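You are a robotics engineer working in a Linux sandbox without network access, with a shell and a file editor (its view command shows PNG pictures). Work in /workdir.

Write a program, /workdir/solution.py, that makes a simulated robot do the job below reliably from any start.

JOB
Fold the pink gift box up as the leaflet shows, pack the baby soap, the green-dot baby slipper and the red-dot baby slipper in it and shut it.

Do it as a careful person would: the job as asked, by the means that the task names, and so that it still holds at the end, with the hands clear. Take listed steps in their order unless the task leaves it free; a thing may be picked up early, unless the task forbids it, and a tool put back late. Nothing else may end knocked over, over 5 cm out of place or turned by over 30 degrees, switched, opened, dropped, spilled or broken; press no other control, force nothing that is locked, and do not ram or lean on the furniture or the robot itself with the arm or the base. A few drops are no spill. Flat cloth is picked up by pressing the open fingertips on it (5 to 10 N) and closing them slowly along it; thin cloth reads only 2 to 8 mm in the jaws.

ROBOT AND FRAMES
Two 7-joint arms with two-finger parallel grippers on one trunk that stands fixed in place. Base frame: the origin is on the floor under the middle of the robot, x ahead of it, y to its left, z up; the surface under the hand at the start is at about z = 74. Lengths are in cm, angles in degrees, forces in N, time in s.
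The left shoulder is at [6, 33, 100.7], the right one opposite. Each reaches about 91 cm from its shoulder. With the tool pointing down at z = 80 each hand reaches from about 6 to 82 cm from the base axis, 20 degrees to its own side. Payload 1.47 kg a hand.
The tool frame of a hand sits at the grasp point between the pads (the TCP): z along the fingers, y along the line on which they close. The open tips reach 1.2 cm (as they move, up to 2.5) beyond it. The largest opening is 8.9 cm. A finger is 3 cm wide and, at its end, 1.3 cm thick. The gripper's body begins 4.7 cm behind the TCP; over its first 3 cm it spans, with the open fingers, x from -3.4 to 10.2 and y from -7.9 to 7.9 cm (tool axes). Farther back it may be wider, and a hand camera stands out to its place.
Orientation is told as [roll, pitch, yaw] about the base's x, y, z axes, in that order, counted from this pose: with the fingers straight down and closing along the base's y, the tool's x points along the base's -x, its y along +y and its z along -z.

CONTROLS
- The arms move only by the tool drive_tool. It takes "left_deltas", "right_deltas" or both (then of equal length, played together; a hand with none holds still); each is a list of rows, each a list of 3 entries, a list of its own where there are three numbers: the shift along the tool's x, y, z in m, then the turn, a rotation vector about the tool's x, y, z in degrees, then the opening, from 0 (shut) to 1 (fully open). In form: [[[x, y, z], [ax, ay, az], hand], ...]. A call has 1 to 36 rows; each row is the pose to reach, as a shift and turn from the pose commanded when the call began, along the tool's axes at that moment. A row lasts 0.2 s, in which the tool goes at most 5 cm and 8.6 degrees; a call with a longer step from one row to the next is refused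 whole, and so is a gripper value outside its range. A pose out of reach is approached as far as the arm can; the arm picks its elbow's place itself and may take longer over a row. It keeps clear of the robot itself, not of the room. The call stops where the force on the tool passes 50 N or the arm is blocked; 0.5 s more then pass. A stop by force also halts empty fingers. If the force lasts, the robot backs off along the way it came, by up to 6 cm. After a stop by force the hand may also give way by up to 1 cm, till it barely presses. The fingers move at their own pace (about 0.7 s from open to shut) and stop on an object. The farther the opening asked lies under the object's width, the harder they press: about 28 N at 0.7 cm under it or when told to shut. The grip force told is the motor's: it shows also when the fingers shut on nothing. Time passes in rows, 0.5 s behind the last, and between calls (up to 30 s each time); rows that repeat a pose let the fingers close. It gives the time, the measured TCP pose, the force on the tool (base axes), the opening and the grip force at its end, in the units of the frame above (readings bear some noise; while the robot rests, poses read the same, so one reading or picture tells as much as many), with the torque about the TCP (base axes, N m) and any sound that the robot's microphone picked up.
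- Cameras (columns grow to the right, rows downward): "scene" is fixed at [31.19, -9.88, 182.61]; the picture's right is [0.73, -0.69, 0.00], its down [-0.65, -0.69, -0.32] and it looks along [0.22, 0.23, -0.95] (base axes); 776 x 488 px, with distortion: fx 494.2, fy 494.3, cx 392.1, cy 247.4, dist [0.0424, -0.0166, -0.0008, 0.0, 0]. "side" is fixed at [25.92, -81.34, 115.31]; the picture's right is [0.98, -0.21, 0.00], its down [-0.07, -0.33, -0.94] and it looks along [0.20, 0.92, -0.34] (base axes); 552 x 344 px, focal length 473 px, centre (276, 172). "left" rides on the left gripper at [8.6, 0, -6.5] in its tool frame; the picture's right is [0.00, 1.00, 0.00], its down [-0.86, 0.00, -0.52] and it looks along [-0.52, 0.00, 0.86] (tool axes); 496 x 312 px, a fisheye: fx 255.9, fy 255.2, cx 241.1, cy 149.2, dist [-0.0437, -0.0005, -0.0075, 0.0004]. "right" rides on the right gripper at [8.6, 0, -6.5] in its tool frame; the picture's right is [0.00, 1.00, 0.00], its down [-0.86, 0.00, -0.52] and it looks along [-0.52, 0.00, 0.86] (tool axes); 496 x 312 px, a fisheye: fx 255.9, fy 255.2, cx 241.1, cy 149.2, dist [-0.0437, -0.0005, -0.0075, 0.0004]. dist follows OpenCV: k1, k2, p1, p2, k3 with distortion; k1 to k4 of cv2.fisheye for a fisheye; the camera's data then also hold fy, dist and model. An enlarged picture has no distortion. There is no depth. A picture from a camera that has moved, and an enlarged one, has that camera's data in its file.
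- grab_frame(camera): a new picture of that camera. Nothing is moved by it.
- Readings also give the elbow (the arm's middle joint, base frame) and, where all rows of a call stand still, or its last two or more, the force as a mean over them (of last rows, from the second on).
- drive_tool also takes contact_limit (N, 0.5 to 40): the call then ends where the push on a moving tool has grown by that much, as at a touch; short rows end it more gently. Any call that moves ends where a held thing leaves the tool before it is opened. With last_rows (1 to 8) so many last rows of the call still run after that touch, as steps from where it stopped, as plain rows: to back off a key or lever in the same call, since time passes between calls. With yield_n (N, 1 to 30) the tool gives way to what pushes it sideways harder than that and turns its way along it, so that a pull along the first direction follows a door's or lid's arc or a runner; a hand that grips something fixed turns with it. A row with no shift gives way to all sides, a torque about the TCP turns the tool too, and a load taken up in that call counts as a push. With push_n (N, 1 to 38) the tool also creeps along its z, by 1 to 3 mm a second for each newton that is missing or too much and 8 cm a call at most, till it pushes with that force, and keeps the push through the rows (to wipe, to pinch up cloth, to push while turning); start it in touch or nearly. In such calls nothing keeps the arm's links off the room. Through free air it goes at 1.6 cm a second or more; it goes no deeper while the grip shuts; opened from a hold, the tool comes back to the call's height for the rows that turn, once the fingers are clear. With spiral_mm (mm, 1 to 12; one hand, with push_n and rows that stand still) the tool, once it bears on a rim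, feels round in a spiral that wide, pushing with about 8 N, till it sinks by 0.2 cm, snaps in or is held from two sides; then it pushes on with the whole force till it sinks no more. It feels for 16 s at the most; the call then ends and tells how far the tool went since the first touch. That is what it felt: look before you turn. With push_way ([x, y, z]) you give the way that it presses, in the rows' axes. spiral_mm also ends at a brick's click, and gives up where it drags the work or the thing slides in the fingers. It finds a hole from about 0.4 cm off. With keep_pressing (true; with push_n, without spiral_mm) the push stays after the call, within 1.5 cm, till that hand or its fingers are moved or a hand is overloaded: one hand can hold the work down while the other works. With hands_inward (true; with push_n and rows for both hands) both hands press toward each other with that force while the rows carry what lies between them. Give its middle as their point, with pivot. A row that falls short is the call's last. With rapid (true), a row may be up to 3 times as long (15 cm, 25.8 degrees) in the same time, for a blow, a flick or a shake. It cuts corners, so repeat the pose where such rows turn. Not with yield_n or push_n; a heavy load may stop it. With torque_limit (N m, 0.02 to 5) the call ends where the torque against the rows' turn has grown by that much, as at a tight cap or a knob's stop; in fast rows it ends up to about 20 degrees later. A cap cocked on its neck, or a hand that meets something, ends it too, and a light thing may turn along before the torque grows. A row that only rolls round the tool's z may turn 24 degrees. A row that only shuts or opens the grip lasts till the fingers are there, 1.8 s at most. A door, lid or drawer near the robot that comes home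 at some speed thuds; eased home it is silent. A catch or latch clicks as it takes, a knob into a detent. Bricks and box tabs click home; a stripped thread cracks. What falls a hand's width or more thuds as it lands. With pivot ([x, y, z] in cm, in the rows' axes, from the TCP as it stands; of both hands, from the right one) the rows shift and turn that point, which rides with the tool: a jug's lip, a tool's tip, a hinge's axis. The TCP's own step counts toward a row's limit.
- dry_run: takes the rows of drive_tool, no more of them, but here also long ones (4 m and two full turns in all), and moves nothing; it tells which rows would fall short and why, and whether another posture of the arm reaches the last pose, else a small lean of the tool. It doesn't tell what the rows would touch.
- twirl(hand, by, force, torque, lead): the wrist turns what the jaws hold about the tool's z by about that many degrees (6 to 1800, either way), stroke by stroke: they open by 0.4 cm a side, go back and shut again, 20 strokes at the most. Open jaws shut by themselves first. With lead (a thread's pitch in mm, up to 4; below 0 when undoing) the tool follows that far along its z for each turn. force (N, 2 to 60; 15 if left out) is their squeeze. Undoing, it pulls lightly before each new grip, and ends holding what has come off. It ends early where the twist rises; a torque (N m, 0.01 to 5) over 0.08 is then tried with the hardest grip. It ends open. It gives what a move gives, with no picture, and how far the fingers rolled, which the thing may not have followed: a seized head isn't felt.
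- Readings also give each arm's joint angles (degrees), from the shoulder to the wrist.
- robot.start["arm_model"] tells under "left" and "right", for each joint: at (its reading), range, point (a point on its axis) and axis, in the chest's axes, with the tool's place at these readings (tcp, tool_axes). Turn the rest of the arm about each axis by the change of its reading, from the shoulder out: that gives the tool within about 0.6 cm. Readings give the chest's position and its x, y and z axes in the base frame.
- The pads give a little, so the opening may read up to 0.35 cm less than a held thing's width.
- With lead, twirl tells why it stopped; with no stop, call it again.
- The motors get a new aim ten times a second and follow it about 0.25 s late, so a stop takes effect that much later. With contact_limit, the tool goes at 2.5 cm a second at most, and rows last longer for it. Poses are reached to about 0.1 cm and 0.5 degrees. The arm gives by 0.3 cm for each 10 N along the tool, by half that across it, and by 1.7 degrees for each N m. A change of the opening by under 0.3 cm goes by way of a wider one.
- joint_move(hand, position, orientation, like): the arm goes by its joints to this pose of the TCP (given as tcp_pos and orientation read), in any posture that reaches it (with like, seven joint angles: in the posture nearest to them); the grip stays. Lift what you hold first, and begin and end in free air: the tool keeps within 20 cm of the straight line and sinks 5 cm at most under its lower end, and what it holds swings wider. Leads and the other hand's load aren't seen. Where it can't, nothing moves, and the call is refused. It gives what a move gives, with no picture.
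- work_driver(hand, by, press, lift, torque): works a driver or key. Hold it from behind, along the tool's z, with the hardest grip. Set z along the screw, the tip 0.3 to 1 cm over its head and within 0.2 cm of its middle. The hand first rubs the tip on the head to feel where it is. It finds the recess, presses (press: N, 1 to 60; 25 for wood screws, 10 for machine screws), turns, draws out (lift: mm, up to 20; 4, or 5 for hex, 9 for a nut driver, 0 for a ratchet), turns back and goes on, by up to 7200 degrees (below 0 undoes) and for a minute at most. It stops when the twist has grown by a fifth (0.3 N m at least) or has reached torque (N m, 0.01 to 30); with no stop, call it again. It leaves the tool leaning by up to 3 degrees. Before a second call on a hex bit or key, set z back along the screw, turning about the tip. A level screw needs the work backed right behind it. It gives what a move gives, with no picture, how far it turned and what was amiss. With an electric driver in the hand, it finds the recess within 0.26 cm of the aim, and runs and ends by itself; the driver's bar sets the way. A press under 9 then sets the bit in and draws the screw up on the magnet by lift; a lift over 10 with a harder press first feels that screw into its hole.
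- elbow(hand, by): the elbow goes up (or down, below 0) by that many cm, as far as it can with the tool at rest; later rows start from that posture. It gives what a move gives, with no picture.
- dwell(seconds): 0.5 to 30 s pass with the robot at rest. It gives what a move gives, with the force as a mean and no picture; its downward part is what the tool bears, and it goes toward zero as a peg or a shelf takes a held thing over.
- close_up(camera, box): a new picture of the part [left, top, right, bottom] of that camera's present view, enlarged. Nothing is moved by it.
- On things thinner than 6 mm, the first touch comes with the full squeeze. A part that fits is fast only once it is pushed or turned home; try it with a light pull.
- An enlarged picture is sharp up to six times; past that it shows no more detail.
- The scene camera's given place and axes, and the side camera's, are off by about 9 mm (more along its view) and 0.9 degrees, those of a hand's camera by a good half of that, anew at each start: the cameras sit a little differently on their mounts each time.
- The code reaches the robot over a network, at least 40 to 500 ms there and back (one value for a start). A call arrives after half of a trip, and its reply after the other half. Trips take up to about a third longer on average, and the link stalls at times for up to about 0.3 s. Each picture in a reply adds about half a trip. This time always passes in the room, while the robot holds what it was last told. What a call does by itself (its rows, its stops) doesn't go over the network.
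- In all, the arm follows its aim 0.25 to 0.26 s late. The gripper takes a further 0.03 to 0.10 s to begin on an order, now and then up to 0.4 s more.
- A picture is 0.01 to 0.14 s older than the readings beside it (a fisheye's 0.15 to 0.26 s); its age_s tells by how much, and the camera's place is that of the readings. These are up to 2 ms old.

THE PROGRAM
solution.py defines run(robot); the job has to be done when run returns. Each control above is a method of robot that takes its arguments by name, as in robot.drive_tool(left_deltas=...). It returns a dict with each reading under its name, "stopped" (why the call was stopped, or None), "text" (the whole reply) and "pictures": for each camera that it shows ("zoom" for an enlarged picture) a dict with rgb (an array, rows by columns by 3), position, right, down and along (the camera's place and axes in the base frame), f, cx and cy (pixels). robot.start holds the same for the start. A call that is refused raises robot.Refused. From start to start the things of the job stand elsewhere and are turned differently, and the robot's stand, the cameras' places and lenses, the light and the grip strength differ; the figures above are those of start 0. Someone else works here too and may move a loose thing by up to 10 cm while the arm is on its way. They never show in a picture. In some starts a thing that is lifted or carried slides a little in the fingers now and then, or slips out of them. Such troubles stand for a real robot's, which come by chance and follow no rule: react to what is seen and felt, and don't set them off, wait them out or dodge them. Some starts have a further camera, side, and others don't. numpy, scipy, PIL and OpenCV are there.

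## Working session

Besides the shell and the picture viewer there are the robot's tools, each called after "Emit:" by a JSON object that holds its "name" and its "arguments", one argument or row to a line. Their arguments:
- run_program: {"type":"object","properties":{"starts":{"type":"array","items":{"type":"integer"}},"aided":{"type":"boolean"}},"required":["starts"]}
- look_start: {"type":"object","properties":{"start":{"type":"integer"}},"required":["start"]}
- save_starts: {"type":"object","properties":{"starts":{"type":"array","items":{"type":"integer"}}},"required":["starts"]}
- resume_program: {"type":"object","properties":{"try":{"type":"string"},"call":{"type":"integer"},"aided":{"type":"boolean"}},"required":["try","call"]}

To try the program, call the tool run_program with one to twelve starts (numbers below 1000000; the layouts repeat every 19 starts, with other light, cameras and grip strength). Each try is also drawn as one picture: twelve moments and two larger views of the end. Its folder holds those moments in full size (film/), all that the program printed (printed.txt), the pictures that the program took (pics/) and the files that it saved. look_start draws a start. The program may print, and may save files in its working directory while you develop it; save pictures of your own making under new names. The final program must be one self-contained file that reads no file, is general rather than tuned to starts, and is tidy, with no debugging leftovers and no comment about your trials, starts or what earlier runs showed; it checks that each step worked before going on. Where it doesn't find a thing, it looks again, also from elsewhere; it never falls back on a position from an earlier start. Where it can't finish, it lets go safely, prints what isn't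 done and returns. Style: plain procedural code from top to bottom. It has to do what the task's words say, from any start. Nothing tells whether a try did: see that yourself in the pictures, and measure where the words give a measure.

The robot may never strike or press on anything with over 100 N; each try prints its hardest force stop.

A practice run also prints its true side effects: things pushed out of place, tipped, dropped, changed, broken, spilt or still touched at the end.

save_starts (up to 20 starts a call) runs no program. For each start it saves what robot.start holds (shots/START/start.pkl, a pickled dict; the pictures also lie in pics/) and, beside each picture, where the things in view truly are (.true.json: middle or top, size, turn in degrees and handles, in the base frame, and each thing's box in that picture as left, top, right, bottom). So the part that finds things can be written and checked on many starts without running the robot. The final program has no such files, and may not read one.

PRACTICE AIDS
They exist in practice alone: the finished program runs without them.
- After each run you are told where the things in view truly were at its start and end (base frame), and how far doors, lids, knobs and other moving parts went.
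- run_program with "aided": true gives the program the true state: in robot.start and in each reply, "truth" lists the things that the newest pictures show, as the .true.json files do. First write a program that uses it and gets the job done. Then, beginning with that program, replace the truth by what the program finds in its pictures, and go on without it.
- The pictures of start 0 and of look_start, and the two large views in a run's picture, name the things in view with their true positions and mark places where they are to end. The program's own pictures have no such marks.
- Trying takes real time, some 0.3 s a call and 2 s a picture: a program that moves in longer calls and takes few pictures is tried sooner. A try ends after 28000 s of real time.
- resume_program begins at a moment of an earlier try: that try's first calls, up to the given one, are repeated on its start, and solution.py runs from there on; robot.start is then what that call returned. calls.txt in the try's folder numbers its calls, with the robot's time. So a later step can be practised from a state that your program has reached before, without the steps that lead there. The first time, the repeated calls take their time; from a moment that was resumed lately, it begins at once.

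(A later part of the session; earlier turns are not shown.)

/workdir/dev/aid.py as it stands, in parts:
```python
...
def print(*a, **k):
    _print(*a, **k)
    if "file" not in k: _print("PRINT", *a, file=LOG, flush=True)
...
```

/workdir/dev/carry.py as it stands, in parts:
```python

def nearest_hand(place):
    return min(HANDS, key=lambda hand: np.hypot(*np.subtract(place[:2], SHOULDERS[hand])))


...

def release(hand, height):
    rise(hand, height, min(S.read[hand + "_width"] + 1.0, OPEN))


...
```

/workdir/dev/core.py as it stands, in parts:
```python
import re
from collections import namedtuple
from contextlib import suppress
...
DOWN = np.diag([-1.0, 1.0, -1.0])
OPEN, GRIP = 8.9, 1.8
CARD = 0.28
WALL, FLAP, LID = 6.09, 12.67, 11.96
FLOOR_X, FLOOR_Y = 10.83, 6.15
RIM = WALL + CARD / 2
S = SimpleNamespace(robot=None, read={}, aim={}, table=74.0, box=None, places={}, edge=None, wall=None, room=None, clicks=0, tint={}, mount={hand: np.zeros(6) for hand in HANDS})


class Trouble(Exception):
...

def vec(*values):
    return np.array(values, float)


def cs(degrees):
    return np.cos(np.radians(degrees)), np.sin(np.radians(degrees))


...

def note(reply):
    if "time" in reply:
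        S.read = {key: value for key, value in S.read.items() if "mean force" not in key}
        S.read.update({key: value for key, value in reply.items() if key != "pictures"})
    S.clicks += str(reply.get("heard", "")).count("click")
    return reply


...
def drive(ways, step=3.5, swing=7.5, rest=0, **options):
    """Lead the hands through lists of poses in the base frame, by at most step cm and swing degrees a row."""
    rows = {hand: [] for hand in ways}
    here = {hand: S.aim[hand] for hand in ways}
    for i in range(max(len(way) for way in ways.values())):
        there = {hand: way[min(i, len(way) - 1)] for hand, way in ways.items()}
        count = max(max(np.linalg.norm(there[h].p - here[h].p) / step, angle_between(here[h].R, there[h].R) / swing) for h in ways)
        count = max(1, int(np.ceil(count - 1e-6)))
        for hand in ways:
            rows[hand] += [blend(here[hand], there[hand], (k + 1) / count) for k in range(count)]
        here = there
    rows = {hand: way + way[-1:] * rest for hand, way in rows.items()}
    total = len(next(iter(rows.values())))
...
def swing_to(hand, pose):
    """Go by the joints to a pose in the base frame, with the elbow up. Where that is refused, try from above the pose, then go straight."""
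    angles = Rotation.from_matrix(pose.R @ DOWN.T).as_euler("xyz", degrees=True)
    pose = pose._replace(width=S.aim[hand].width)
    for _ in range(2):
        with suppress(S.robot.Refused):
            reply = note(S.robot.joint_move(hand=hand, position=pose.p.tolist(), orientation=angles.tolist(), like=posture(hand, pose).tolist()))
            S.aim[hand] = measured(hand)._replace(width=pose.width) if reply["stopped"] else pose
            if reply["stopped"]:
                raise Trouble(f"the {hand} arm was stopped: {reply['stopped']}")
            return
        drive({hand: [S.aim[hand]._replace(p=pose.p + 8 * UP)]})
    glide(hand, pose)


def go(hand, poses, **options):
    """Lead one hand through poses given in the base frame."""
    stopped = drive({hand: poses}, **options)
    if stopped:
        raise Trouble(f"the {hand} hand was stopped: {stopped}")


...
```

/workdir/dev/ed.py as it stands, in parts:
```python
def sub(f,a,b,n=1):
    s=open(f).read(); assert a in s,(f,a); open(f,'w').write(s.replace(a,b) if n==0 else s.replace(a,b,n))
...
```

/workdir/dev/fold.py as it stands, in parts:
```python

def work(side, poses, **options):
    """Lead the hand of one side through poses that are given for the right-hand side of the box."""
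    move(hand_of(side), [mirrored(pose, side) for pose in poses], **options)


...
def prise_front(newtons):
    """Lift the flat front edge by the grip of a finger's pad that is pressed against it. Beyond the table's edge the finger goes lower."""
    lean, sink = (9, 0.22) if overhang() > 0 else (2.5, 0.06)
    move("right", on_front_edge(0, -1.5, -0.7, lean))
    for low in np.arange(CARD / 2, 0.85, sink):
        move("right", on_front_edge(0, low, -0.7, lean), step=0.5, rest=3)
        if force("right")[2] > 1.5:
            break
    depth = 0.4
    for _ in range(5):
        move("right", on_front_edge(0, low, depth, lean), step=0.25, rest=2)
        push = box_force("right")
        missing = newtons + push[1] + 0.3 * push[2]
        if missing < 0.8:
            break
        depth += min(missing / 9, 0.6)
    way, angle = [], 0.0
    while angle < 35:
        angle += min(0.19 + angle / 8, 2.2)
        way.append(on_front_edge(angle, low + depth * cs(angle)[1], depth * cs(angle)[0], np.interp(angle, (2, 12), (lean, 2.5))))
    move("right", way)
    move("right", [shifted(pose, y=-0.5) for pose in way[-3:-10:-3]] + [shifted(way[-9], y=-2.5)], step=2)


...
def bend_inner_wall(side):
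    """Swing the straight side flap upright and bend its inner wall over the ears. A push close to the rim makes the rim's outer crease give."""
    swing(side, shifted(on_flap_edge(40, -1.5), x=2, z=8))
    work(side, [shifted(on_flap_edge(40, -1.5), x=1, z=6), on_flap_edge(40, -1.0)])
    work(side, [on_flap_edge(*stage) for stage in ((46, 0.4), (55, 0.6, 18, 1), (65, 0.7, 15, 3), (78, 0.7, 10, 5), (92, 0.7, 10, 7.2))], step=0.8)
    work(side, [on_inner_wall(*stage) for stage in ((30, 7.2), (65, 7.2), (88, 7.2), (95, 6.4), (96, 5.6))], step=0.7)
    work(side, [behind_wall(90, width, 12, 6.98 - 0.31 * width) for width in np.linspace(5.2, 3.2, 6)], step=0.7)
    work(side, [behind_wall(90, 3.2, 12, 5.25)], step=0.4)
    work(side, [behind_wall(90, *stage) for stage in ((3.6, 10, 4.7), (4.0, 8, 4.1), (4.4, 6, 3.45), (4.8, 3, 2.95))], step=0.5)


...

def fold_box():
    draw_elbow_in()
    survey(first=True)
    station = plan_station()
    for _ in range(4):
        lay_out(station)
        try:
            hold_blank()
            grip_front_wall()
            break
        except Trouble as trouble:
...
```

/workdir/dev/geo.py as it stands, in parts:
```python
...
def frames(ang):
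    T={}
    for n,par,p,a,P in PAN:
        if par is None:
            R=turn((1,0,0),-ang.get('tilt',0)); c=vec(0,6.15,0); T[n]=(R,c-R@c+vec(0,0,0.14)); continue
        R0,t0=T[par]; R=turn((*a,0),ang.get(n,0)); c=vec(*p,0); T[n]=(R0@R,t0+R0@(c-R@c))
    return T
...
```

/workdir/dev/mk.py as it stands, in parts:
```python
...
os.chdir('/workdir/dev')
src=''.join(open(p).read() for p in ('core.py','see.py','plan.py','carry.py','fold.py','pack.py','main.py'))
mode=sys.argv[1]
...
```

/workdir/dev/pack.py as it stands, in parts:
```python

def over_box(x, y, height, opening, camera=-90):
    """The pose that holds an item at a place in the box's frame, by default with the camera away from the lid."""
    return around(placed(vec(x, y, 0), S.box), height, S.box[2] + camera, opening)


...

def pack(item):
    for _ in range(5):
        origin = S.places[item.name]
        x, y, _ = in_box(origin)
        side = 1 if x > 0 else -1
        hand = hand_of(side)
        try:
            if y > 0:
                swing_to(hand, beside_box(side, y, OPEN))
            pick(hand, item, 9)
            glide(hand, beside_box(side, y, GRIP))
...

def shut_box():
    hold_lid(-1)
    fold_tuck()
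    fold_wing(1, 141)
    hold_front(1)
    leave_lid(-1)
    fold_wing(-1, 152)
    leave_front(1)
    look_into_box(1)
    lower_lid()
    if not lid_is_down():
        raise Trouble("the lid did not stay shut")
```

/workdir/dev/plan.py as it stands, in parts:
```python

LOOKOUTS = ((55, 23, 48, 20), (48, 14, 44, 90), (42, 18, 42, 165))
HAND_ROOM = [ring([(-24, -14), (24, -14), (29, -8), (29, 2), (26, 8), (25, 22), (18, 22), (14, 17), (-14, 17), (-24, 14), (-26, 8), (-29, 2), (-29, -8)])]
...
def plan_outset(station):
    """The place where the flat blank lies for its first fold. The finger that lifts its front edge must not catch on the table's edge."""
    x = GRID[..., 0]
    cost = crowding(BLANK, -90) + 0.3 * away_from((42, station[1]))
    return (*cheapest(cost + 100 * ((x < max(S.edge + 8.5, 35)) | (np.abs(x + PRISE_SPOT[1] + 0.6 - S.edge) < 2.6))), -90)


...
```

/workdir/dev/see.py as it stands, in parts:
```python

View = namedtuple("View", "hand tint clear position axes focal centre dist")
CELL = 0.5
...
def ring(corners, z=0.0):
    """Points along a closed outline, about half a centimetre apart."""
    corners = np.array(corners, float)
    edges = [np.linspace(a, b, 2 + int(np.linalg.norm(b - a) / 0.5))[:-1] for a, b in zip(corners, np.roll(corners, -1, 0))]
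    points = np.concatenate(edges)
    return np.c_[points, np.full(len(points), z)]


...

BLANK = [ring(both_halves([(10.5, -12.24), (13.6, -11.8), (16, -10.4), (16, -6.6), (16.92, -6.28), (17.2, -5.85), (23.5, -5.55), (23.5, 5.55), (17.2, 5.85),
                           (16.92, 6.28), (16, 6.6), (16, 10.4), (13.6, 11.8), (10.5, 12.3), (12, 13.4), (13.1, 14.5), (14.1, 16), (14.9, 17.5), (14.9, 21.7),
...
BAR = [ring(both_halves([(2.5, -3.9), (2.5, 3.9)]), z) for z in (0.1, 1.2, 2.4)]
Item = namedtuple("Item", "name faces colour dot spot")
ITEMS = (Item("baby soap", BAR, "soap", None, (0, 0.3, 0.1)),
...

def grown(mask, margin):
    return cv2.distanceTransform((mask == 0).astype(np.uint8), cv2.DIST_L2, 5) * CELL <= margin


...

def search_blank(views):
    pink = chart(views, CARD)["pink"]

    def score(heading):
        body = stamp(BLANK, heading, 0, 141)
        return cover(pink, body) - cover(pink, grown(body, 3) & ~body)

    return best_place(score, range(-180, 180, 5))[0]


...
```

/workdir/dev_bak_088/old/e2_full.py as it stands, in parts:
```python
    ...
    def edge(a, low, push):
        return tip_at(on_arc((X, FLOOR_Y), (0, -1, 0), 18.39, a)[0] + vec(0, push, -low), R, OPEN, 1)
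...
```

```bash
cd /workdir/dev; python3 - <<'E'
from ed import *
sub('core.py','import re\n','''"""Fold the pink gift box, pack the baby soap and the two baby slippers in it, and shut it.

Lengths are in cm, angles in degrees and forces in N. A place is x, y and a heading in the base frame. The box's frame has its
origin on the table under the middle of the box's floor, x to the right, y toward the lid and z up. Side +1 is the right-hand
side of the box and side -1 its mirror image.
"""
import re
''')
sub('core.py','''OPEN, GRIP = 8.9, 1.8
CARD = 0.28
''','''
# The widest opening of the fingers, and the one that is asked for to hold an item.
OPEN, GRIP = 8.9, 1.8

# The card's thickness; the lengths of a wall, a whole side flap and the lid; half the floor; the height of the rim.
CARD = 0.28
''')
sub('core.py','''RIM = WALL + CARD / 2
''','''RIM = WALL + CARD / 2

# What is known: the latest readings, the poses last asked for, and all that has been seen and heard.
''')
sub('core.py','''def vec(*values):''','''# ---- Geometry and motion ----

def vec(*values):''')
sub('core.py','''def cs(degrees):
''','''def cs(degrees):
    """The cosine and the sine of an angle."""
''')
sub('core.py','''def note(reply):
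''','''def note(reply):
    """Keep the readings of a reply and count the clicks that were heard."""
''')
sub('core.py','''    """Lead the hands through lists of poses in the base frame, by at most step cm and swing degrees a row."""''','''    """Lead the hands through lists of poses in the base frame, by at most step cm and swing degrees a row.

    Gives the reason if they were stopped. Card that leaves the fingers as it is folded is no reason to stop.
    """''')
sub('core.py','''    """Go by the joints to a pose in the base frame, with the elbow up. Where that is refused, try from above the pose, then go straight."""''','''    """Go by the joints to a pose in the base frame, with the elbow up. If that is refused, try from above it, then go straight."""''')
sub('see.py','''View = namedtuple(''','''# ---- Seeing ----

View = namedtuple(''')
sub('see.py','''BLANK = [ring(''','''# The shapes of the things, as level outlines in their own frames.
BLANK = [ring(''')
sub('see.py','''Item = namedtuple(''','''
# The items in the order of packing. The spot is x and y in the box, and the height over its floor at which the fingers let go.
Item = namedtuple(''')
sub('see.py','''def search_blank(views):
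''','''def search_blank(views):
    """The best match for the flat blank, anywhere on the table."""
''')
sub('see.py','''def grown(mask, margin):
''','''def grown(mask, margin):
    """The cells that lie within a margin of a mask."""
''')
sub('plan.py','''LOOKOUTS = (''','''# ---- Surveying the table and planning ----

# Places for the hand cameras (x, y, height, bearing), the room that the hands need, and spots by which the blank can be slid.
LOOKOUTS = (''')
sub('plan.py','''    """The place where the flat blank lies for its first fold. The finger that lifts its front edge must not catch on the table's edge."""''','''    """The place where the blank lies for its first fold, so that the finger that lifts it does not catch on the table's edge."""''')
sub('carry.py','''def nearest_hand(place):''','''# ---- Carrying the items and sliding the blank ----

def nearest_hand(place):''')
sub('carry.py','''def release(hand, height):
''','''def release(hand, height):
    """Open the fingers a little and draw them up."""
''')
sub('fold.py','''def work(side, poses, **options):''','''# ---- Folding ----

def work(side, poses, **options):''')
sub('fold.py','''    """Lift the flat front edge by the grip of a finger's pad that is pressed against it. Beyond the table's edge the finger goes lower."""''','''    """Lift the flat front edge by a finger's pad that is pressed against it. Beyond the table's edge the finger goes lower."""''')
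sub('fold.py','''    """Swing the straight side flap upright and bend its inner wall over the ears. A push close to the rim makes the rim's outer crease give."""''','''    """Swing the side flap upright and bend its inner wall over the ears, pushing close to the rim so that both its creases give."""''')
sub('fold.py','''def fold_box():
''','''def fold_box():
    """Raise the long walls, fold the ears in and roll both side walls over them. One hand holds the box while the other works."""
''')
sub('pack.py','''def over_box(x, y''','''# ---- Packing and shutting ----

def over_box(x, y''')
sub('pack.py','''def pack(item):
''','''def pack(item):
    """Put an item into the box and see that it lies there. If it was moved or has slipped, find it and begin again."""
''')
sub('pack.py','''def shut_box():
''','''def shut_box():
    """Fold the lid's tuck flap and wings, then lower the lid so that they go inside the walls."""
''')
E
cat > wrap.py <<'E'
import io, tokenize, ast
LIMIT=132
def split(line, stack):
    """line: one physical line; stack: columns of brackets open at its start."""
    if len(line)<=LIMIT or '"""' in line or line.lstrip().startswith('#'): return [line]
    st=list(stack); cands=[]; q=None; i=0
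    while i<len(line):
        ch=line[i]
        if q:
            if ch==q: q=None
        elif ch in '"\'': q=ch
        elif ch in '([{': st.append(i+1)
        elif ch in ')]}': st.pop()
        elif ch==' ' and st and i>len(line)-len(line.lstrip())+10:
            rest=line[i+1:]; kind=None
            if rest.startswith('for '): kind=-0.5
            elif rest.startswith('+ '): kind=0.1
            elif line[i-1]==',': kind=0
            elif rest.startswith('* '): kind=0.4
            if kind is not None and i<=LIMIT: cands.append((i,len(st)+kind,list(st)))
        i+=1
    if not cands: return [line]
    def cost(c):
        i,d,st=c; second=st[-1]+len(line)-i-1
        return d*40+(LIMIT-i)*0.25+(60 if second>LIMIT else 0)+(25 if len(line)-i<14 else 0)+max(st[-1]-60,0)
    i,_,st=min(cands,key=cost)
    return [line[:i]]+split(' '*st[-1]+line[i+1:],st)
def wrap(src):
    out=[]; st=[]; doc=False
    for line in src.split('\n'):
        if doc or '"""' in line:
            doc^=line.count('"""')==1; out.append(line); continue
        parts=split(line,st); out+=parts
        for p in parts:
            q=None
            for i,ch in enumerate(p):
                if q:
                    if ch==q: q=None
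                elif ch=='#': break
                elif ch in '"\'': q=ch
                elif ch in '([{': st.append(i+1)
                elif ch in ')]}': st.pop()
    new='\n'.join(out); assert ast.dump(ast.parse(new))==ast.dump(ast.parse(src)); return new
if __name__=='__main__':
    import difflib
    for f in ('core.py','see.py','plan.py','carry.py','fold.py','pack.py','main.py'):
        s=open(f).read(); n=wrap(s)
        for l in difflib.unified_diff(s.split('\n'),n.split('\n'),n=0,lineterm=''):
            if l[0]=='+' and l[1]!='+': print(l[1:])
        print('--',f,[len(l) for l in n.split('\n') if len(l)>LIMIT])
E
python3 wrap.py
```

```text
S = SimpleNamespace(robot=None, read={}, aim={}, table=74.0, box=None, places={}, edge=None, wall=None, room=None, clicks=0,
                    tint={}, mount={hand: np.zeros(6) for hand in HANDS})
            deltas[hand + "_deltas"] = [[(R.T @ (row.p - p) / 100).tolist(),
                                         Rotation.from_matrix(R.T @ row.R).as_rotvec(degrees=True).tolist(),
            reply = note(S.robot.joint_move(hand=hand, position=pose.p.tolist(), orientation=angles.tolist(),
                                            like=posture(hand, pose).tolist()))
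-- core.py []
BLANK = [ring(both_halves([(10.5, -12.24), (13.6, -11.8), (16, -10.4), (16, -6.6), (16.92, -6.28), (17.2, -5.85), (23.5, -5.55),
                           (23.5, 5.55), (17.2, 5.85),
                           (16.92, 6.28), (16, 6.6), (16, 10.4), (13.6, 11.8), (10.5, 12.3), (12, 13.4), (13.1, 14.5), (14.1, 16),
                           (14.9, 17.5), (14.9, 21.7),
SOLE = both_halves([(1.0, -5.35), (1.8, -4.7), (2.35, -3.7), (2.5, -2.5), (2.42, -1), (2.25, 1), (2.15, 3.5),
                    (1.8, 4.6), (1.0, 5.4)])
SLIPPER = [ring(SOLE, 0.4), ring(SOLE, 1.4), ring(both_halves([(1.2, -4), (1.8, -2.5), (1.8, 0.8)]), 2.4),
           ring(both_halves([(0.7, -1.5), (0.8, 0.8)]), 3.1)]
    view = View(hand, tint - S.tint[hand], None, vec(*picture["position"]),
                np.array([picture[key] for key in ("right", "down", "along")]).T,
    clear = (shadow(tint.shape, hulls) == 0) & (rows < 0.93 * len(tint)) & (np.hypot(columns - view.centre[0],
                                                                                     rows - view.centre[1]) < 0.97 * view.focal[0])
    return np.clip(1 - np.linalg.norm((view.tint[..., :2] - COLOURS[colour][:2]) / COLOURS[colour][2:], axis=-1), 0,
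                   1) * (light > -1.3)
        values = least_squares(lambda values: np.r_[misses(values), values[n:], 0.05 * (values[:n] - place)], values, loss="cauchy",
                               f_scale=span / 4).x
    return best_place(lambda heading: cover(maps["pink"], stamp(BOX, heading))
                      * cover(maps["table"], stamp(apron, heading) & ~stamp(BOX, heading, 1.5)),
    match = cover(maps[item.colour], body & ~dot) * cover(ground,
                                                          stamp(item.faces, heading, 2) & ~stamp(item.faces, heading, 0.8)) ** 2
-- see.py [134]
HAND_ROOM = [ring([(-24, -14), (24, -14), (29, -8), (29, 2), (26, 8), (25, 22), (18, 22), (14, 17), (-14, 17), (-24, 14), (-26, 8),
                   (-29, 2), (-29, -8)])]
ANCHORS = [vec(x, y, CARD)
           for x, y in both_halves([(6, -9), (13, -8.8), (7, -2), (14, 0), (20.7, -2.5), (20.7, 2.5), (12.8, 9), (12, 19), (6, 15),
                                    (6, 21), (5.5, 26.7)])]
    return 3 * np.maximum(3 - least_gap(S.room, faces, heading),
                          0) + np.clip(2.5 - least_gap(gaps(item_cells(ITEMS)), faces, heading), 0, 2.5)
    costs = {heading: crowding(BLANK, heading) + 0.15 * np.maximum(S.edge - least_gap(GRID[..., 0], BLANK, heading), 0)
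             for heading in set(headings)}
    on_card = [np.array([cv2.pointPolygonTest(outline, tuple(point), True) > 0.5 for outline, point in zip(outlines, track)])
               for track in tracks]
    pair = max((pair for pair in permutations(range(len(ANCHORS)), 2) if np.linalg.norm(ANCHORS[pair[0]] - ANCHORS[pair[1]]) > 25),
               key=merit)
    cost = 0.04 * away_from(S.places[item.name]) + 2 * np.maximum(stretch - 65,
                                                                  0) + np.maximum(28 - stretch,
                                                                                  0) + 0.5 * np.maximum(GRID[..., 1]
                                                                                                        + WRIST_ROOM - S.wall, 0)
        return -(cost + 3 * np.maximum(2.4 - least_gap(spare, item.faces, heading), 0)
                 + 3 * np.maximum(1.5 - np.minimum(fixed, loose - 1.5), 0)
-- plan.py [133]
    R = turn((y, -x, 0),
             np.interp(np.hypot(x, y), (18, 25, 63, 69), (-12, 0, 0, 12))) @ turn((*cs(camera), 0), roll) @ axes(camera, 8, camera)
        ways[hand] = [touching(placed(anchor, place), UP, axes(camera + place[2] - middle, 8, camera + place[2] - middle))
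                      for place in way]
-- carry.py []
        move("right", [on_front_edge(angle, 1.4, push) for angle, push in ((6, 0.8), (12, 0.8), (18, 0.7), (24, 0.6), (30, 0.5))],
             step=0.5)
        move("right", [on_front_edge(angle, 0.3 + angle / 30, 0.3) for angle in (36, 42, 48, 54, 60, 65)]
             + [pinch_front(76, OPEN)], step=0.9)
    move("left", [shifted(BACK_HOLD, z=0.5), shifted(BACK_HOLD, y=-2, z=5), shifted(BACK_HOLD, x=-12, y=-3, z=18),
                  shifted(FLAP_HOLD, y=6, z=20)], step=2.5)
    (29, 11.8, 13.5, 62, 22), (42, 11.8, 13, 62, 22), (55, 11.5, 12.5, 60, 20), (68, 10.5, 12, 56, 20), (80, 9, 12, 52, 20),
                                          (92, 8, 11, 46, 20),
    crease(1, "back wall",
           [tip_at((22, 3, 16), axes(60, 30, 0)), shifted(BACK_WAY[0], x=7, z=4), shifted(BACK_WAY[0], x=6)], BACK_WAY, 6,
        R = axes(*(np.interp(angle, (20, 60, 90, 120, 140), values)
                   for values in ((105, 92, 70, 70, 70), (52, 47, 42, 42, 42), (-40, -40, -35, -15, -10))))
        crease(side, "ear", [shifted(start, x=5, z=4), shifted(start, x=4), start],
               [on_ear(angle, end) for angle in np.linspace(-10, 141, 14)], 4,
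        work(side, [on_flap_edge(26, depth + 0.2)]
             + [on_flap_edge(angle, depth + 0.3, out)
                for angle, out in ((34, 18), (42, 18), (52, 18), (65, 15), (80, 10), (93, 10))], step=0.6)
        work(side, [on_flap_edge(75, 0.6, 12), on_flap_edge(55, 0.3), on_flap_edge(42, -1.5),
                    shifted(on_flap_edge(42, -1.5), x=1, z=8)], step=2)
    work(side, [on_flap_edge(*stage)
                for stage in ((46, 0.4), (55, 0.6, 18, 1), (65, 0.7, 15, 3), (78, 0.7, 10, 5), (92, 0.7, 10, 7.2))], step=0.8)
    work(side, [astride(width, np.interp(width, (1, 2.4, 3.6, 5.2), (2.0, 1.75, 1.87, 2.5))) for width in np.linspace(4.8, 0, 13)],
         rest=4)
-- fold.py []
    crease(1, "tuck flap", [shifted(start, x=20, y=-8, z=8), shifted(start, z=6), start],
           [on_tuck(angle) for angle in np.linspace(-10, 118, 13)], 4,
    crease(side, "lid's wing", [shifted(start, x=5, y=-5, z=3), shifted(start, x=5), start],
           [on_wing(angle) for angle in np.linspace(-10, most, 14)], 4,
    work(-1, [on_lid_top(*stage) for stage in ((71, 4.6, 25), (72, 5.5, 24), (73, 6.5, 22), (74, 7.5, 19), (76, 8, 15), (84, 8, 10),
                                               (92, 8, 10))], step=0.4, rest=2)
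-- pack.py []
    steps = [("fold the box", fold_box)] + [(f"pack the {item.name}", partial(pack, item))
                                            for item in ITEMS] + [("shut the box", shut_box)]
-- main.py []
```

```bash
cd /workdir/dev; ls; wc -l core.py see.py plan.py carry.py fold.py pack.py main.py; awk 'length>132{print FILENAME": "FNR": "length}' core.py see.py plan.py carry.py fold.py pack.py main.py; cat mk.py; cat wrap.py
```

```text
aid.py
carry.py
core.py
ed.py
fake.py
fold.py
geo.py
lay.py
lg.sh
main.py
mk.py
model.py
o2.txt
off.py
old
pack.py
plan.py
rl.sh
see.py
show.py
sim.py
t10.py
t11.py
t12.py
t13.py
t14.py
t15.py
t16.py
t17.py
t18.py
t19.py
t20.py
t21.py
t22.py
t23.py
t24.py
t25.py
t26.py
t27.py
t28.py
t29.py
t30.py
t31.py
t32.py
t33.py
t34.py
t8.py
util.py
wrap.py
x1.py
x2.py
  289 core.py
  239 see.py
  141 plan.py
  134 carry.py
  379 fold.py
  178 pack.py
   16 main.py
 1376 total
core.py: 35: 178
core.py: 155: 144
core.py: 259: 145
see.py: 28: 156
see.py: 29: 158
see.py: 32: 134
see.py: 33: 157
see.py: 80: 141
see.py: 87: 157
see.py: 103: 136
see.py: 146: 152
see.py: 203: 153
see.py: 212: 134
see.py: 215: 136
plan.py: 7: 154
plan.py: 9: 171
plan.py: 53: 133
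plan.py: 72: 143
plan.py: 98: 149
plan.py: 115: 146
plan.py: 125: 142
plan.py: 134: 170
plan.py: 138: 144
carry.py: 13: 143
carry.py: 93: 140
fold.py: 113: 140
fold.py: 114: 142
fold.py: 126: 156
fold.py: 147: 145
fold.py: 158: 138
fold.py: 204: 156
fold.py: 218: 147
fold.py: 257: 182
fold.py: 259: 145
fold.py: 288: 147
fold.py: 313: 139
pack.py: 118: 149
pack.py: 125: 153
pack.py: 155: 165
main.py: 7: 140
#!/usr/bin/env python3
# mk.py final | mk.py dev [STOP] [nopics] | mk.py resume RUN CALL 'code'
import sys, glob, pickle, py_compile, os, zlib, numpy as np
os.chdir('/workdir/dev')
src=''.join(open(p).read() for p in ('core.py','see.py','plan.py','carry.py','fold.py','pack.py','main.py'))
mode=sys.argv[1]
if mode!='final':
    src+='\n'+open('model.py').read()+open('aid.py').read()
    res=None; stop=None
    if mode=='resume':
        d=sorted(glob.glob('/workdir/runs/'+sys.argv[2]+'*'))[-1]; st=pickle.load(open(d+'/states.pkl','rb')); n=int(sys.argv[3])
        res=(n,st[n],None if st['room'] is None else zlib.compress(np.clip(st['room']*2,-100,100).round().astype(np.int8).tobytes()))
        code=sys.argv[4]
        src+=open(code).read() if code.endswith('.py') else '\ndef main():\n    '+code+'\n'
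    elif len(sys.argv)>2 and sys.argv[2]!='-': stop=sys.argv[2]
    src+=f'\nRESUME = {res!r}\nSTOP = {stop!r}\nPICS = {"nopics" not in sys.argv}\n'
open('/workdir/solution.py','w').write(src); py_compile.compile('/workdir/solution.py',doraise=True); print('ok',len(src.splitlines()))
import io, tokenize, ast
LIMIT=132
def split(line, stack):
    """line: one physical line; stack: columns of brackets open at its start."""
    if len(line)<=LIMIT or '"""' in line or line.lstrip().startswith('#'): return [line]
    st=list(stack); cands=[]; q=None; i=0
    while i<len(line):
        ch=line[i]
        if q:
            if ch==q: q=None
        elif ch in '"\'': q=ch
        elif ch in '([{': st.append(i+1)
        elif ch in ')]}': st.pop()
        elif ch==' ' and st and i>len(line)-len(line.lstrip())+10:
            rest=line[i+1:]; kind=None
            if rest.startswith('for '): kind=-0.5
            elif rest.startswith('+ '): kind=0.1
            elif line[i-1]==',': kind=0
            elif rest.startswith('* '): kind=0.4
            if kind is not None and i<=LIMIT: cands.append((i,len(st)+kind,list(st)))
        i+=1
    if not cands: return [line]
    def cost(c):
        i,d,st=c; second=st[-1]+len(line)-i-1
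        return d*40+(LIMIT-i)*0.25+(60 if second>LIMIT else 0)+(25 if len(line)-i<14 else 0)+max(st[-1]-60,0)
    i,_,st=min(cands,key=cost)
    return [line[:i]]+split(' '*st[-1]+line[i+1:],st)
def wrap(src):
    out=[]; st=[]; doc=False
    for line in src.split('\n'):
        if doc or '"""' in line:
            doc^=line.count('"""')==1; out.append(line); continue
        parts=split(line,st); out+=parts
        for p in parts:
            q=None
            for i,ch in enumerate(p):
                if q:
                    if ch==q: q=None
                elif ch=='#': break
                elif ch in '"\'': q=ch
                elif ch in '([{': st.append(i+1)
                elif ch in ')]}': st.pop()
    new='\n'.join(out); assert ast.dump(ast.parse(new))==ast.dump(ast.parse(src)); return new
if __name__=='__main__':
    import difflib
    for f in ('core.py','see.py','plan.py','carry.py','fold.py','pack.py','main.py'):
        s=open(f).read(); n=wrap(s)
        for l in difflib.unified_diff(s.split('\n'),n.split('\n'),n=0,lineterm=''):
            if l[0]=='+' and l[1]!='+': print(l[1:])
        print('--',f,[len(l) for l in n.split('\n') if len(l)>LIMIT])
```

```bash
cd /workdir/dev; cat core.py
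```

```text
"""Fold the pink gift box, pack the baby soap and the two baby slippers in it, and shut it.

Lengths are in cm, angles in degrees and forces in N. A place is x, y and a heading in the base frame. The box's frame has its
origin on the table under the middle of the box's floor, x to the right, y toward the lid and z up. Side +1 is the right-hand
side of the box and side -1 its mirror image.
"""
import re
from collections import namedtuple
from contextlib import suppress
from functools import partial
from itertools import permutations
from types import SimpleNamespace

import cv2
import numpy as np
from scipy.optimize import least_squares
from scipy.spatial.transform import Rotation

Pose = namedtuple("Pose", "p R width")
HANDS = ("left", "right")
SHOULDERS = {"left": (6, 33), "right": (6, -33)}
UP = np.array([0.0, 0.0, 1.0])
DOWN = np.diag([-1.0, 1.0, -1.0])

# The widest opening of the fingers, and the one that is asked for to hold an item.
OPEN, GRIP = 8.9, 1.8

# The card's thickness; the lengths of a wall, a whole side flap and the lid; half the floor; the height of the rim.
CARD = 0.28
WALL, FLAP, LID = 6.09, 12.67, 11.96
FLOOR_X, FLOOR_Y = 10.83, 6.15
RIM = WALL + CARD / 2

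# What is known: the latest readings, the poses last asked for, and all that has been seen and heard.
S = SimpleNamespace(robot=None, read={}, aim={}, table=74.0, box=None, places={}, edge=None, wall=None, room=None, clicks=0, tint={}, mount={hand: np.zeros(6) for hand in HANDS})


class Trouble(Exception):
    """A step of the job did not work."""


# ---- Geometry and motion ----

def vec(*values):
    return np.array(values, float)


def cs(degrees):
    """The cosine and the sine of an angle."""
    return np.cos(np.radians(degrees)), np.sin(np.radians(degrees))


def turn(axis, degrees):
    axis = np.asarray(axis, float)
    return Rotation.from_rotvec(axis / np.linalg.norm(axis) * np.radians(degrees)).as_matrix()


def axes(camera, lean=0.0, toward=0.0):
    """Tool axes: fingers down, camera at a bearing, then the wrist leant toward another bearing."""
    c, s = cs(camera)
    return turn((-cs(toward)[1], cs(toward)[0], 0), lean) @ np.array([[c, s, 0], [s, -c, 0], [0, 0, -1.0]])


def reach(width):
    """How far the fingertips stand out beyond the TCP at an opening."""
    return 1.25 + 5.5 * (np.sqrt(1 - (width / 11.15 - 0.1487) ** 2) - 0.7644)


def tip_at(point, R, width=0.0, finger=0):
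    """Pose with the middle of the tips, or the inner tip edge of one finger (+1 or -1), at a point."""
    return Pose(np.asarray(point, float) - R @ vec(0, finger * width / 2, reach(width)), R, width)


TIP_SHAPE = np.array([(side * (1.1 + 0.45 * cs(a)[0]), y, 0.45 * (cs(a)[1] - 1)) for side in (-1, 1) for y in (0, 0.62)
                      for a in range(0, 91, 15)] + [(side * 0.6, 1.33, -0.8) for side in (-1, 1)])


def touching(point, normal, R, width=0.0, fingers=(-1, 1)):
    """Pose at which the fingertips just touch a face, given by a point on it and its outward normal."""
    shape = np.concatenate([TIP_SHAPE * (1, f, 1) + (0, f * width / 2, reach(width)) for f in fingers]) @ R.T
    depth = -shape @ np.asarray(normal, float)
    weight = np.exp((depth - depth.max()) / 0.2)
    spot = weight @ shape / weight.sum()
    spot -= np.asarray(normal, float) * (depth.max() + spot @ normal)
    return Pose(np.asarray(point, float) - spot, R, width)


def shifted(pose, x=0.0, y=0.0, z=0.0):
    return Pose(pose.p + (x, y, z), pose.R, pose.width)


def mirrored(pose, side):
    """The pose as it is for side +1, or its mirror image across the box's middle for side -1."""
    return Pose(pose.p * (side, 1, 1), np.diag([side, 1, 1.0]) @ pose.R @ np.diag([1.0, side, 1]), pose.width)


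def on_box(pose):
    """A pose given in the box's frame, in the base frame."""
    R = turn(UP, S.box[2])
    return Pose(vec(S.box[0], S.box[1], S.table) + R @ pose.p, R @ pose.R, pose.width)


def in_box(place):
    """A place on the table, in the box's frame."""
    return (*(turn(UP, -S.box[2])[:2, :2] @ np.subtract(place[:2], S.box[:2])), wrapped(place[2] - S.box[2]))


def note(reply):
    """Keep the readings of a reply and count the clicks that were heard."""
    if "time" in reply:
        S.read = {key: value for key, value in S.read.items() if "mean force" not in key}
        S.read.update({key: value for key, value in reply.items() if key != "pictures"})
    S.clicks += str(reply.get("heard", "")).count("click")
    return reply


def measured(hand):
    R = Rotation.from_euler("xyz", S.read[hand + "_orientation"], degrees=True).as_matrix() @ DOWN
    return Pose(vec(*S.read[hand + "_tcp_pos"]), R, S.read[hand + "_width"])


def force(hand):
    return vec(*S.read.get(hand + "_mean force", S.read[hand + "_contact_force"]))


def angle_between(a, b):
    return np.degrees(Rotation.from_matrix(a.T @ b).magnitude())


def blend(a, b, share):
    rotation = Rotation.from_matrix(a.R.T @ b.R).as_rotvec()
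    return Pose(a.p + (b.p - a.p) * share, a.R @ Rotation.from_rotvec(rotation * share).as_matrix(), b.width)


def drive(ways, step=3.5, swing=7.5, rest=0, **options):
    """Lead the hands through lists of poses in the base frame, by at most step cm and swing degrees a row.

    Gives the reason if they were stopped. Card that leaves the fingers as it is folded is no reason to stop.
    """
    rows = {hand: [] for hand in ways}
    here = {hand: S.aim[hand] for hand in ways}
    for i in range(max(len(way) for way in ways.values())):
        there = {hand: way[min(i, len(way) - 1)] for hand, way in ways.items()}
        count = max(max(np.linalg.norm(there[h].p - here[h].p) / step, angle_between(here[h].R, there[h].R) / swing) for h in ways)
        count = max(1, int(np.ceil(count - 1e-6)))
        for hand in ways:
            rows[hand] += [blend(here[hand], there[hand], (k + 1) / count) for k in range(count)]
        here = there
    rows = {hand: way + way[-1:] * rest for hand, way in rows.items()}
    total = len(next(iter(rows.values())))
    for part in np.array_split(np.arange(total), -(-total // 36)):
        deltas = {}
        for hand in ways:
            p, R, _ = S.aim[hand]
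            deltas[hand + "_deltas"] = [[(R.T @ (row.p - p) / 100).tolist(), Rotation.from_matrix(R.T @ row.R).as_rotvec(degrees=True).tolist(),
                                         float(np.clip(row.width / OPEN, 0, 1))] for row in (rows[hand][i] for i in part)]
        reply = note(S.robot.drive_tool(**deltas, **options))
        short = [key for key in reply if "out of reach" in key]
        for hand in HANDS:
            if hand in ways:
                S.aim[hand] = rows[hand][part[-1]]
            if (reply["stopped"] and (hand in ways or hand in reply["stopped"])) or any(key.startswith(hand) for key in short):
                S.aim[hand] = measured(hand)._replace(width=S.aim[hand].width)
        if "left the tool" in str(reply["stopped"]) and all(S.aim[hand].width != GRIP for hand in ways):
            row = part[0] + int(re.search(r"row (\d+)", reply["stopped"])[1]) - 1
            return drive({hand: way[min(row, total - 1):] for hand, way in rows.items()}, step, swing, **options)
        if reply["stopped"] or short:
            return reply["stopped"] or reply[short[0]]
    return None


def move(hand, poses, **options):
    """Lead one hand through poses given in the box's frame."""
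    go(hand, [on_box(pose) for pose in ([poses] if isinstance(poses, Pose) else poses)], **options)


def wrapped(degrees):
    return (degrees + 180) % 360 - 180


def bearing_of(vector):
    return np.degrees(np.arctan2(vector[1], vector[0]))


def outward(hand, point):
    """The bearing from the hand's shoulder to a point."""
    return bearing_of(np.asarray(point)[:2] - SHOULDERS[hand])


def glide(hand, pose, **options):
    """Go straight to a pose in the base frame, turning the way round that the wrist allows."""
    here = S.aim[hand]
    start, end = (outward(hand, p) + wrapped(bearing_of(R[:, 0]) - outward(hand, p)) for p, R, _ in (here, pose))
    unturned = pose._replace(R=turn(UP, start - end) @ pose.R)
    way = [blend(here, unturned, share) for share in np.linspace(0, 1, 2 + int(abs(end - start) / 60))[1:]]
    go(hand, [row._replace(R=turn(UP, (end - start) * (i + 1) / len(way)) @ row.R) for i, row in enumerate(way)], **options)


def arm_chain(hand, joints):
    """The tool's place and axes, and a point on and the direction of each joint's axis."""
    model = S.robot.start["arm_model"][hand]
    R, t, points, directions = np.eye(3), vec(*S.read["chest position"]), [], []
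    for axis, point, change in zip(model["axis"], model["point"], np.asarray(joints) - model["at"]):
        points.append(R @ point + t)
        directions.append(R @ axis)
        step = turn(axis, change)
        R, t = R @ step, t + R @ (point - step @ point)
    return R @ model["tcp"] + t, R @ np.array(model["tool_axes"]).T, np.array(points), np.array(directions)


def posture(hand, pose):
    """Joint angles that reach a pose with the elbow up. Where the left elbow lies far back, it is drawn in from the wall."""
    side = 1 if hand == "right" else -1
    wrist = pose.p - 22 * pose.R[:, 2] - vec(*SHOULDERS[hand], 0)
    limits = vec(170, 112, 170, 178, 170, 172, 170)
    found = []
    for roll in (0, 110, -110):
        joints = vec(side * np.degrees(np.arctan2(wrist[1], wrist[0])), 0, 0, 90, 0, 80, roll)
        for i in range(50):
            p, R, points, directions = arm_chain(hand, joints)
            error = np.r_[pose.p - p, 20 * Rotation.from_matrix(pose.R @ R.T).as_rotvec()]
            J = np.r_[np.cross(directions, p - points).T, 20 * directions.T]
            change = np.degrees(J.T @ np.linalg.solve(J @ J.T + 0.5 * np.eye(6), error))
            if i < 42:
                free = np.linalg.svd(J)[2][-1]
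                inward = np.clip(-2.5 * joints[1] - 30, 0, 25) if hand == "left" else 0
                change -= 0.3 * free * (free[2] * (joints[2] - inward) + 0.15 * free[4] * joints[4])
            joints = np.clip(joints + change * min(1, 15 / (np.abs(change).max() + 1e-9)), -limits, limits)
        found.append((100 * np.linalg.norm(error) + np.abs(joints) @ (0, 0, 1, 0, 0.2, 0, 0.1), joints))
    return min(found, key=lambda entry: entry[0])[1]


def hand_of(side):
    return "right" if side > 0 else "left"


def rise(hand, height, width):
    """Set the fingers, then go straight up till the TCP is so high above the table or the arm is stretched."""
    here = S.aim[hand]._replace(width=width)
    drive({hand: [here] * 3 + [shifted(here, z=max(0, S.table + height - here.p[2]))]})


def draw_elbow_in():
    """Raise the left elbow if it hangs out toward the wall."""
    if S.read["left_elbow"][1] > 40:
        note(S.robot.elbow(hand="left", by=10))


def wait(seconds):
    note(S.robot.dwell(seconds=seconds))


def swing_to(hand, pose):
    """Go by the joints to a pose in the base frame, with the elbow up. If that is refused, try from above it, then go straight."""
    angles = Rotation.from_matrix(pose.R @ DOWN.T).as_euler("xyz", degrees=True)
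    pose = pose._replace(width=S.aim[hand].width)
    for _ in range(2):
        with suppress(S.robot.Refused):
            reply = note(S.robot.joint_move(hand=hand, position=pose.p.tolist(), orientation=angles.tolist(), like=posture(hand, pose).tolist()))
            S.aim[hand] = measured(hand)._replace(width=pose.width) if reply["stopped"] else pose
            if reply["stopped"]:
                raise Trouble(f"the {hand} arm was stopped: {reply['stopped']}")
            return
        drive({hand: [S.aim[hand]._replace(p=pose.p + 8 * UP)]})
    glide(hand, pose)


def go(hand, poses, **options):
    """Lead one hand through poses given in the base frame."""
    stopped = drive({hand: poses}, **options)
    if stopped:
        raise Trouble(f"the {hand} hand was stopped: {stopped}")


def bear_down(hand, newtons, first, until=lambda: False):
    """Press straight down from where the hand touches, without pulling sideways."""
    target = shifted(S.aim[hand], z=-first)
    for _ in range(9):
        go(hand, [target], step=0.3, rest=2)
        push = force(hand)
        if abs(push[2] - newtons) < 2.5 or until():
            return
        target = shifted(target, push[0] / 18, push[1] / 18, np.clip((push[2] - newtons) / 20, -0.5, 0.5))


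def press(hand, pose, newtons):
    """Come down on the card at a touching pose in the base frame and press on it."""
    go(hand, [shifted(pose, z=1.0), shifted(pose, z=0.2)], step=1.5)
    bear_down(hand, newtons, 0.2 + newtons / 30)
```

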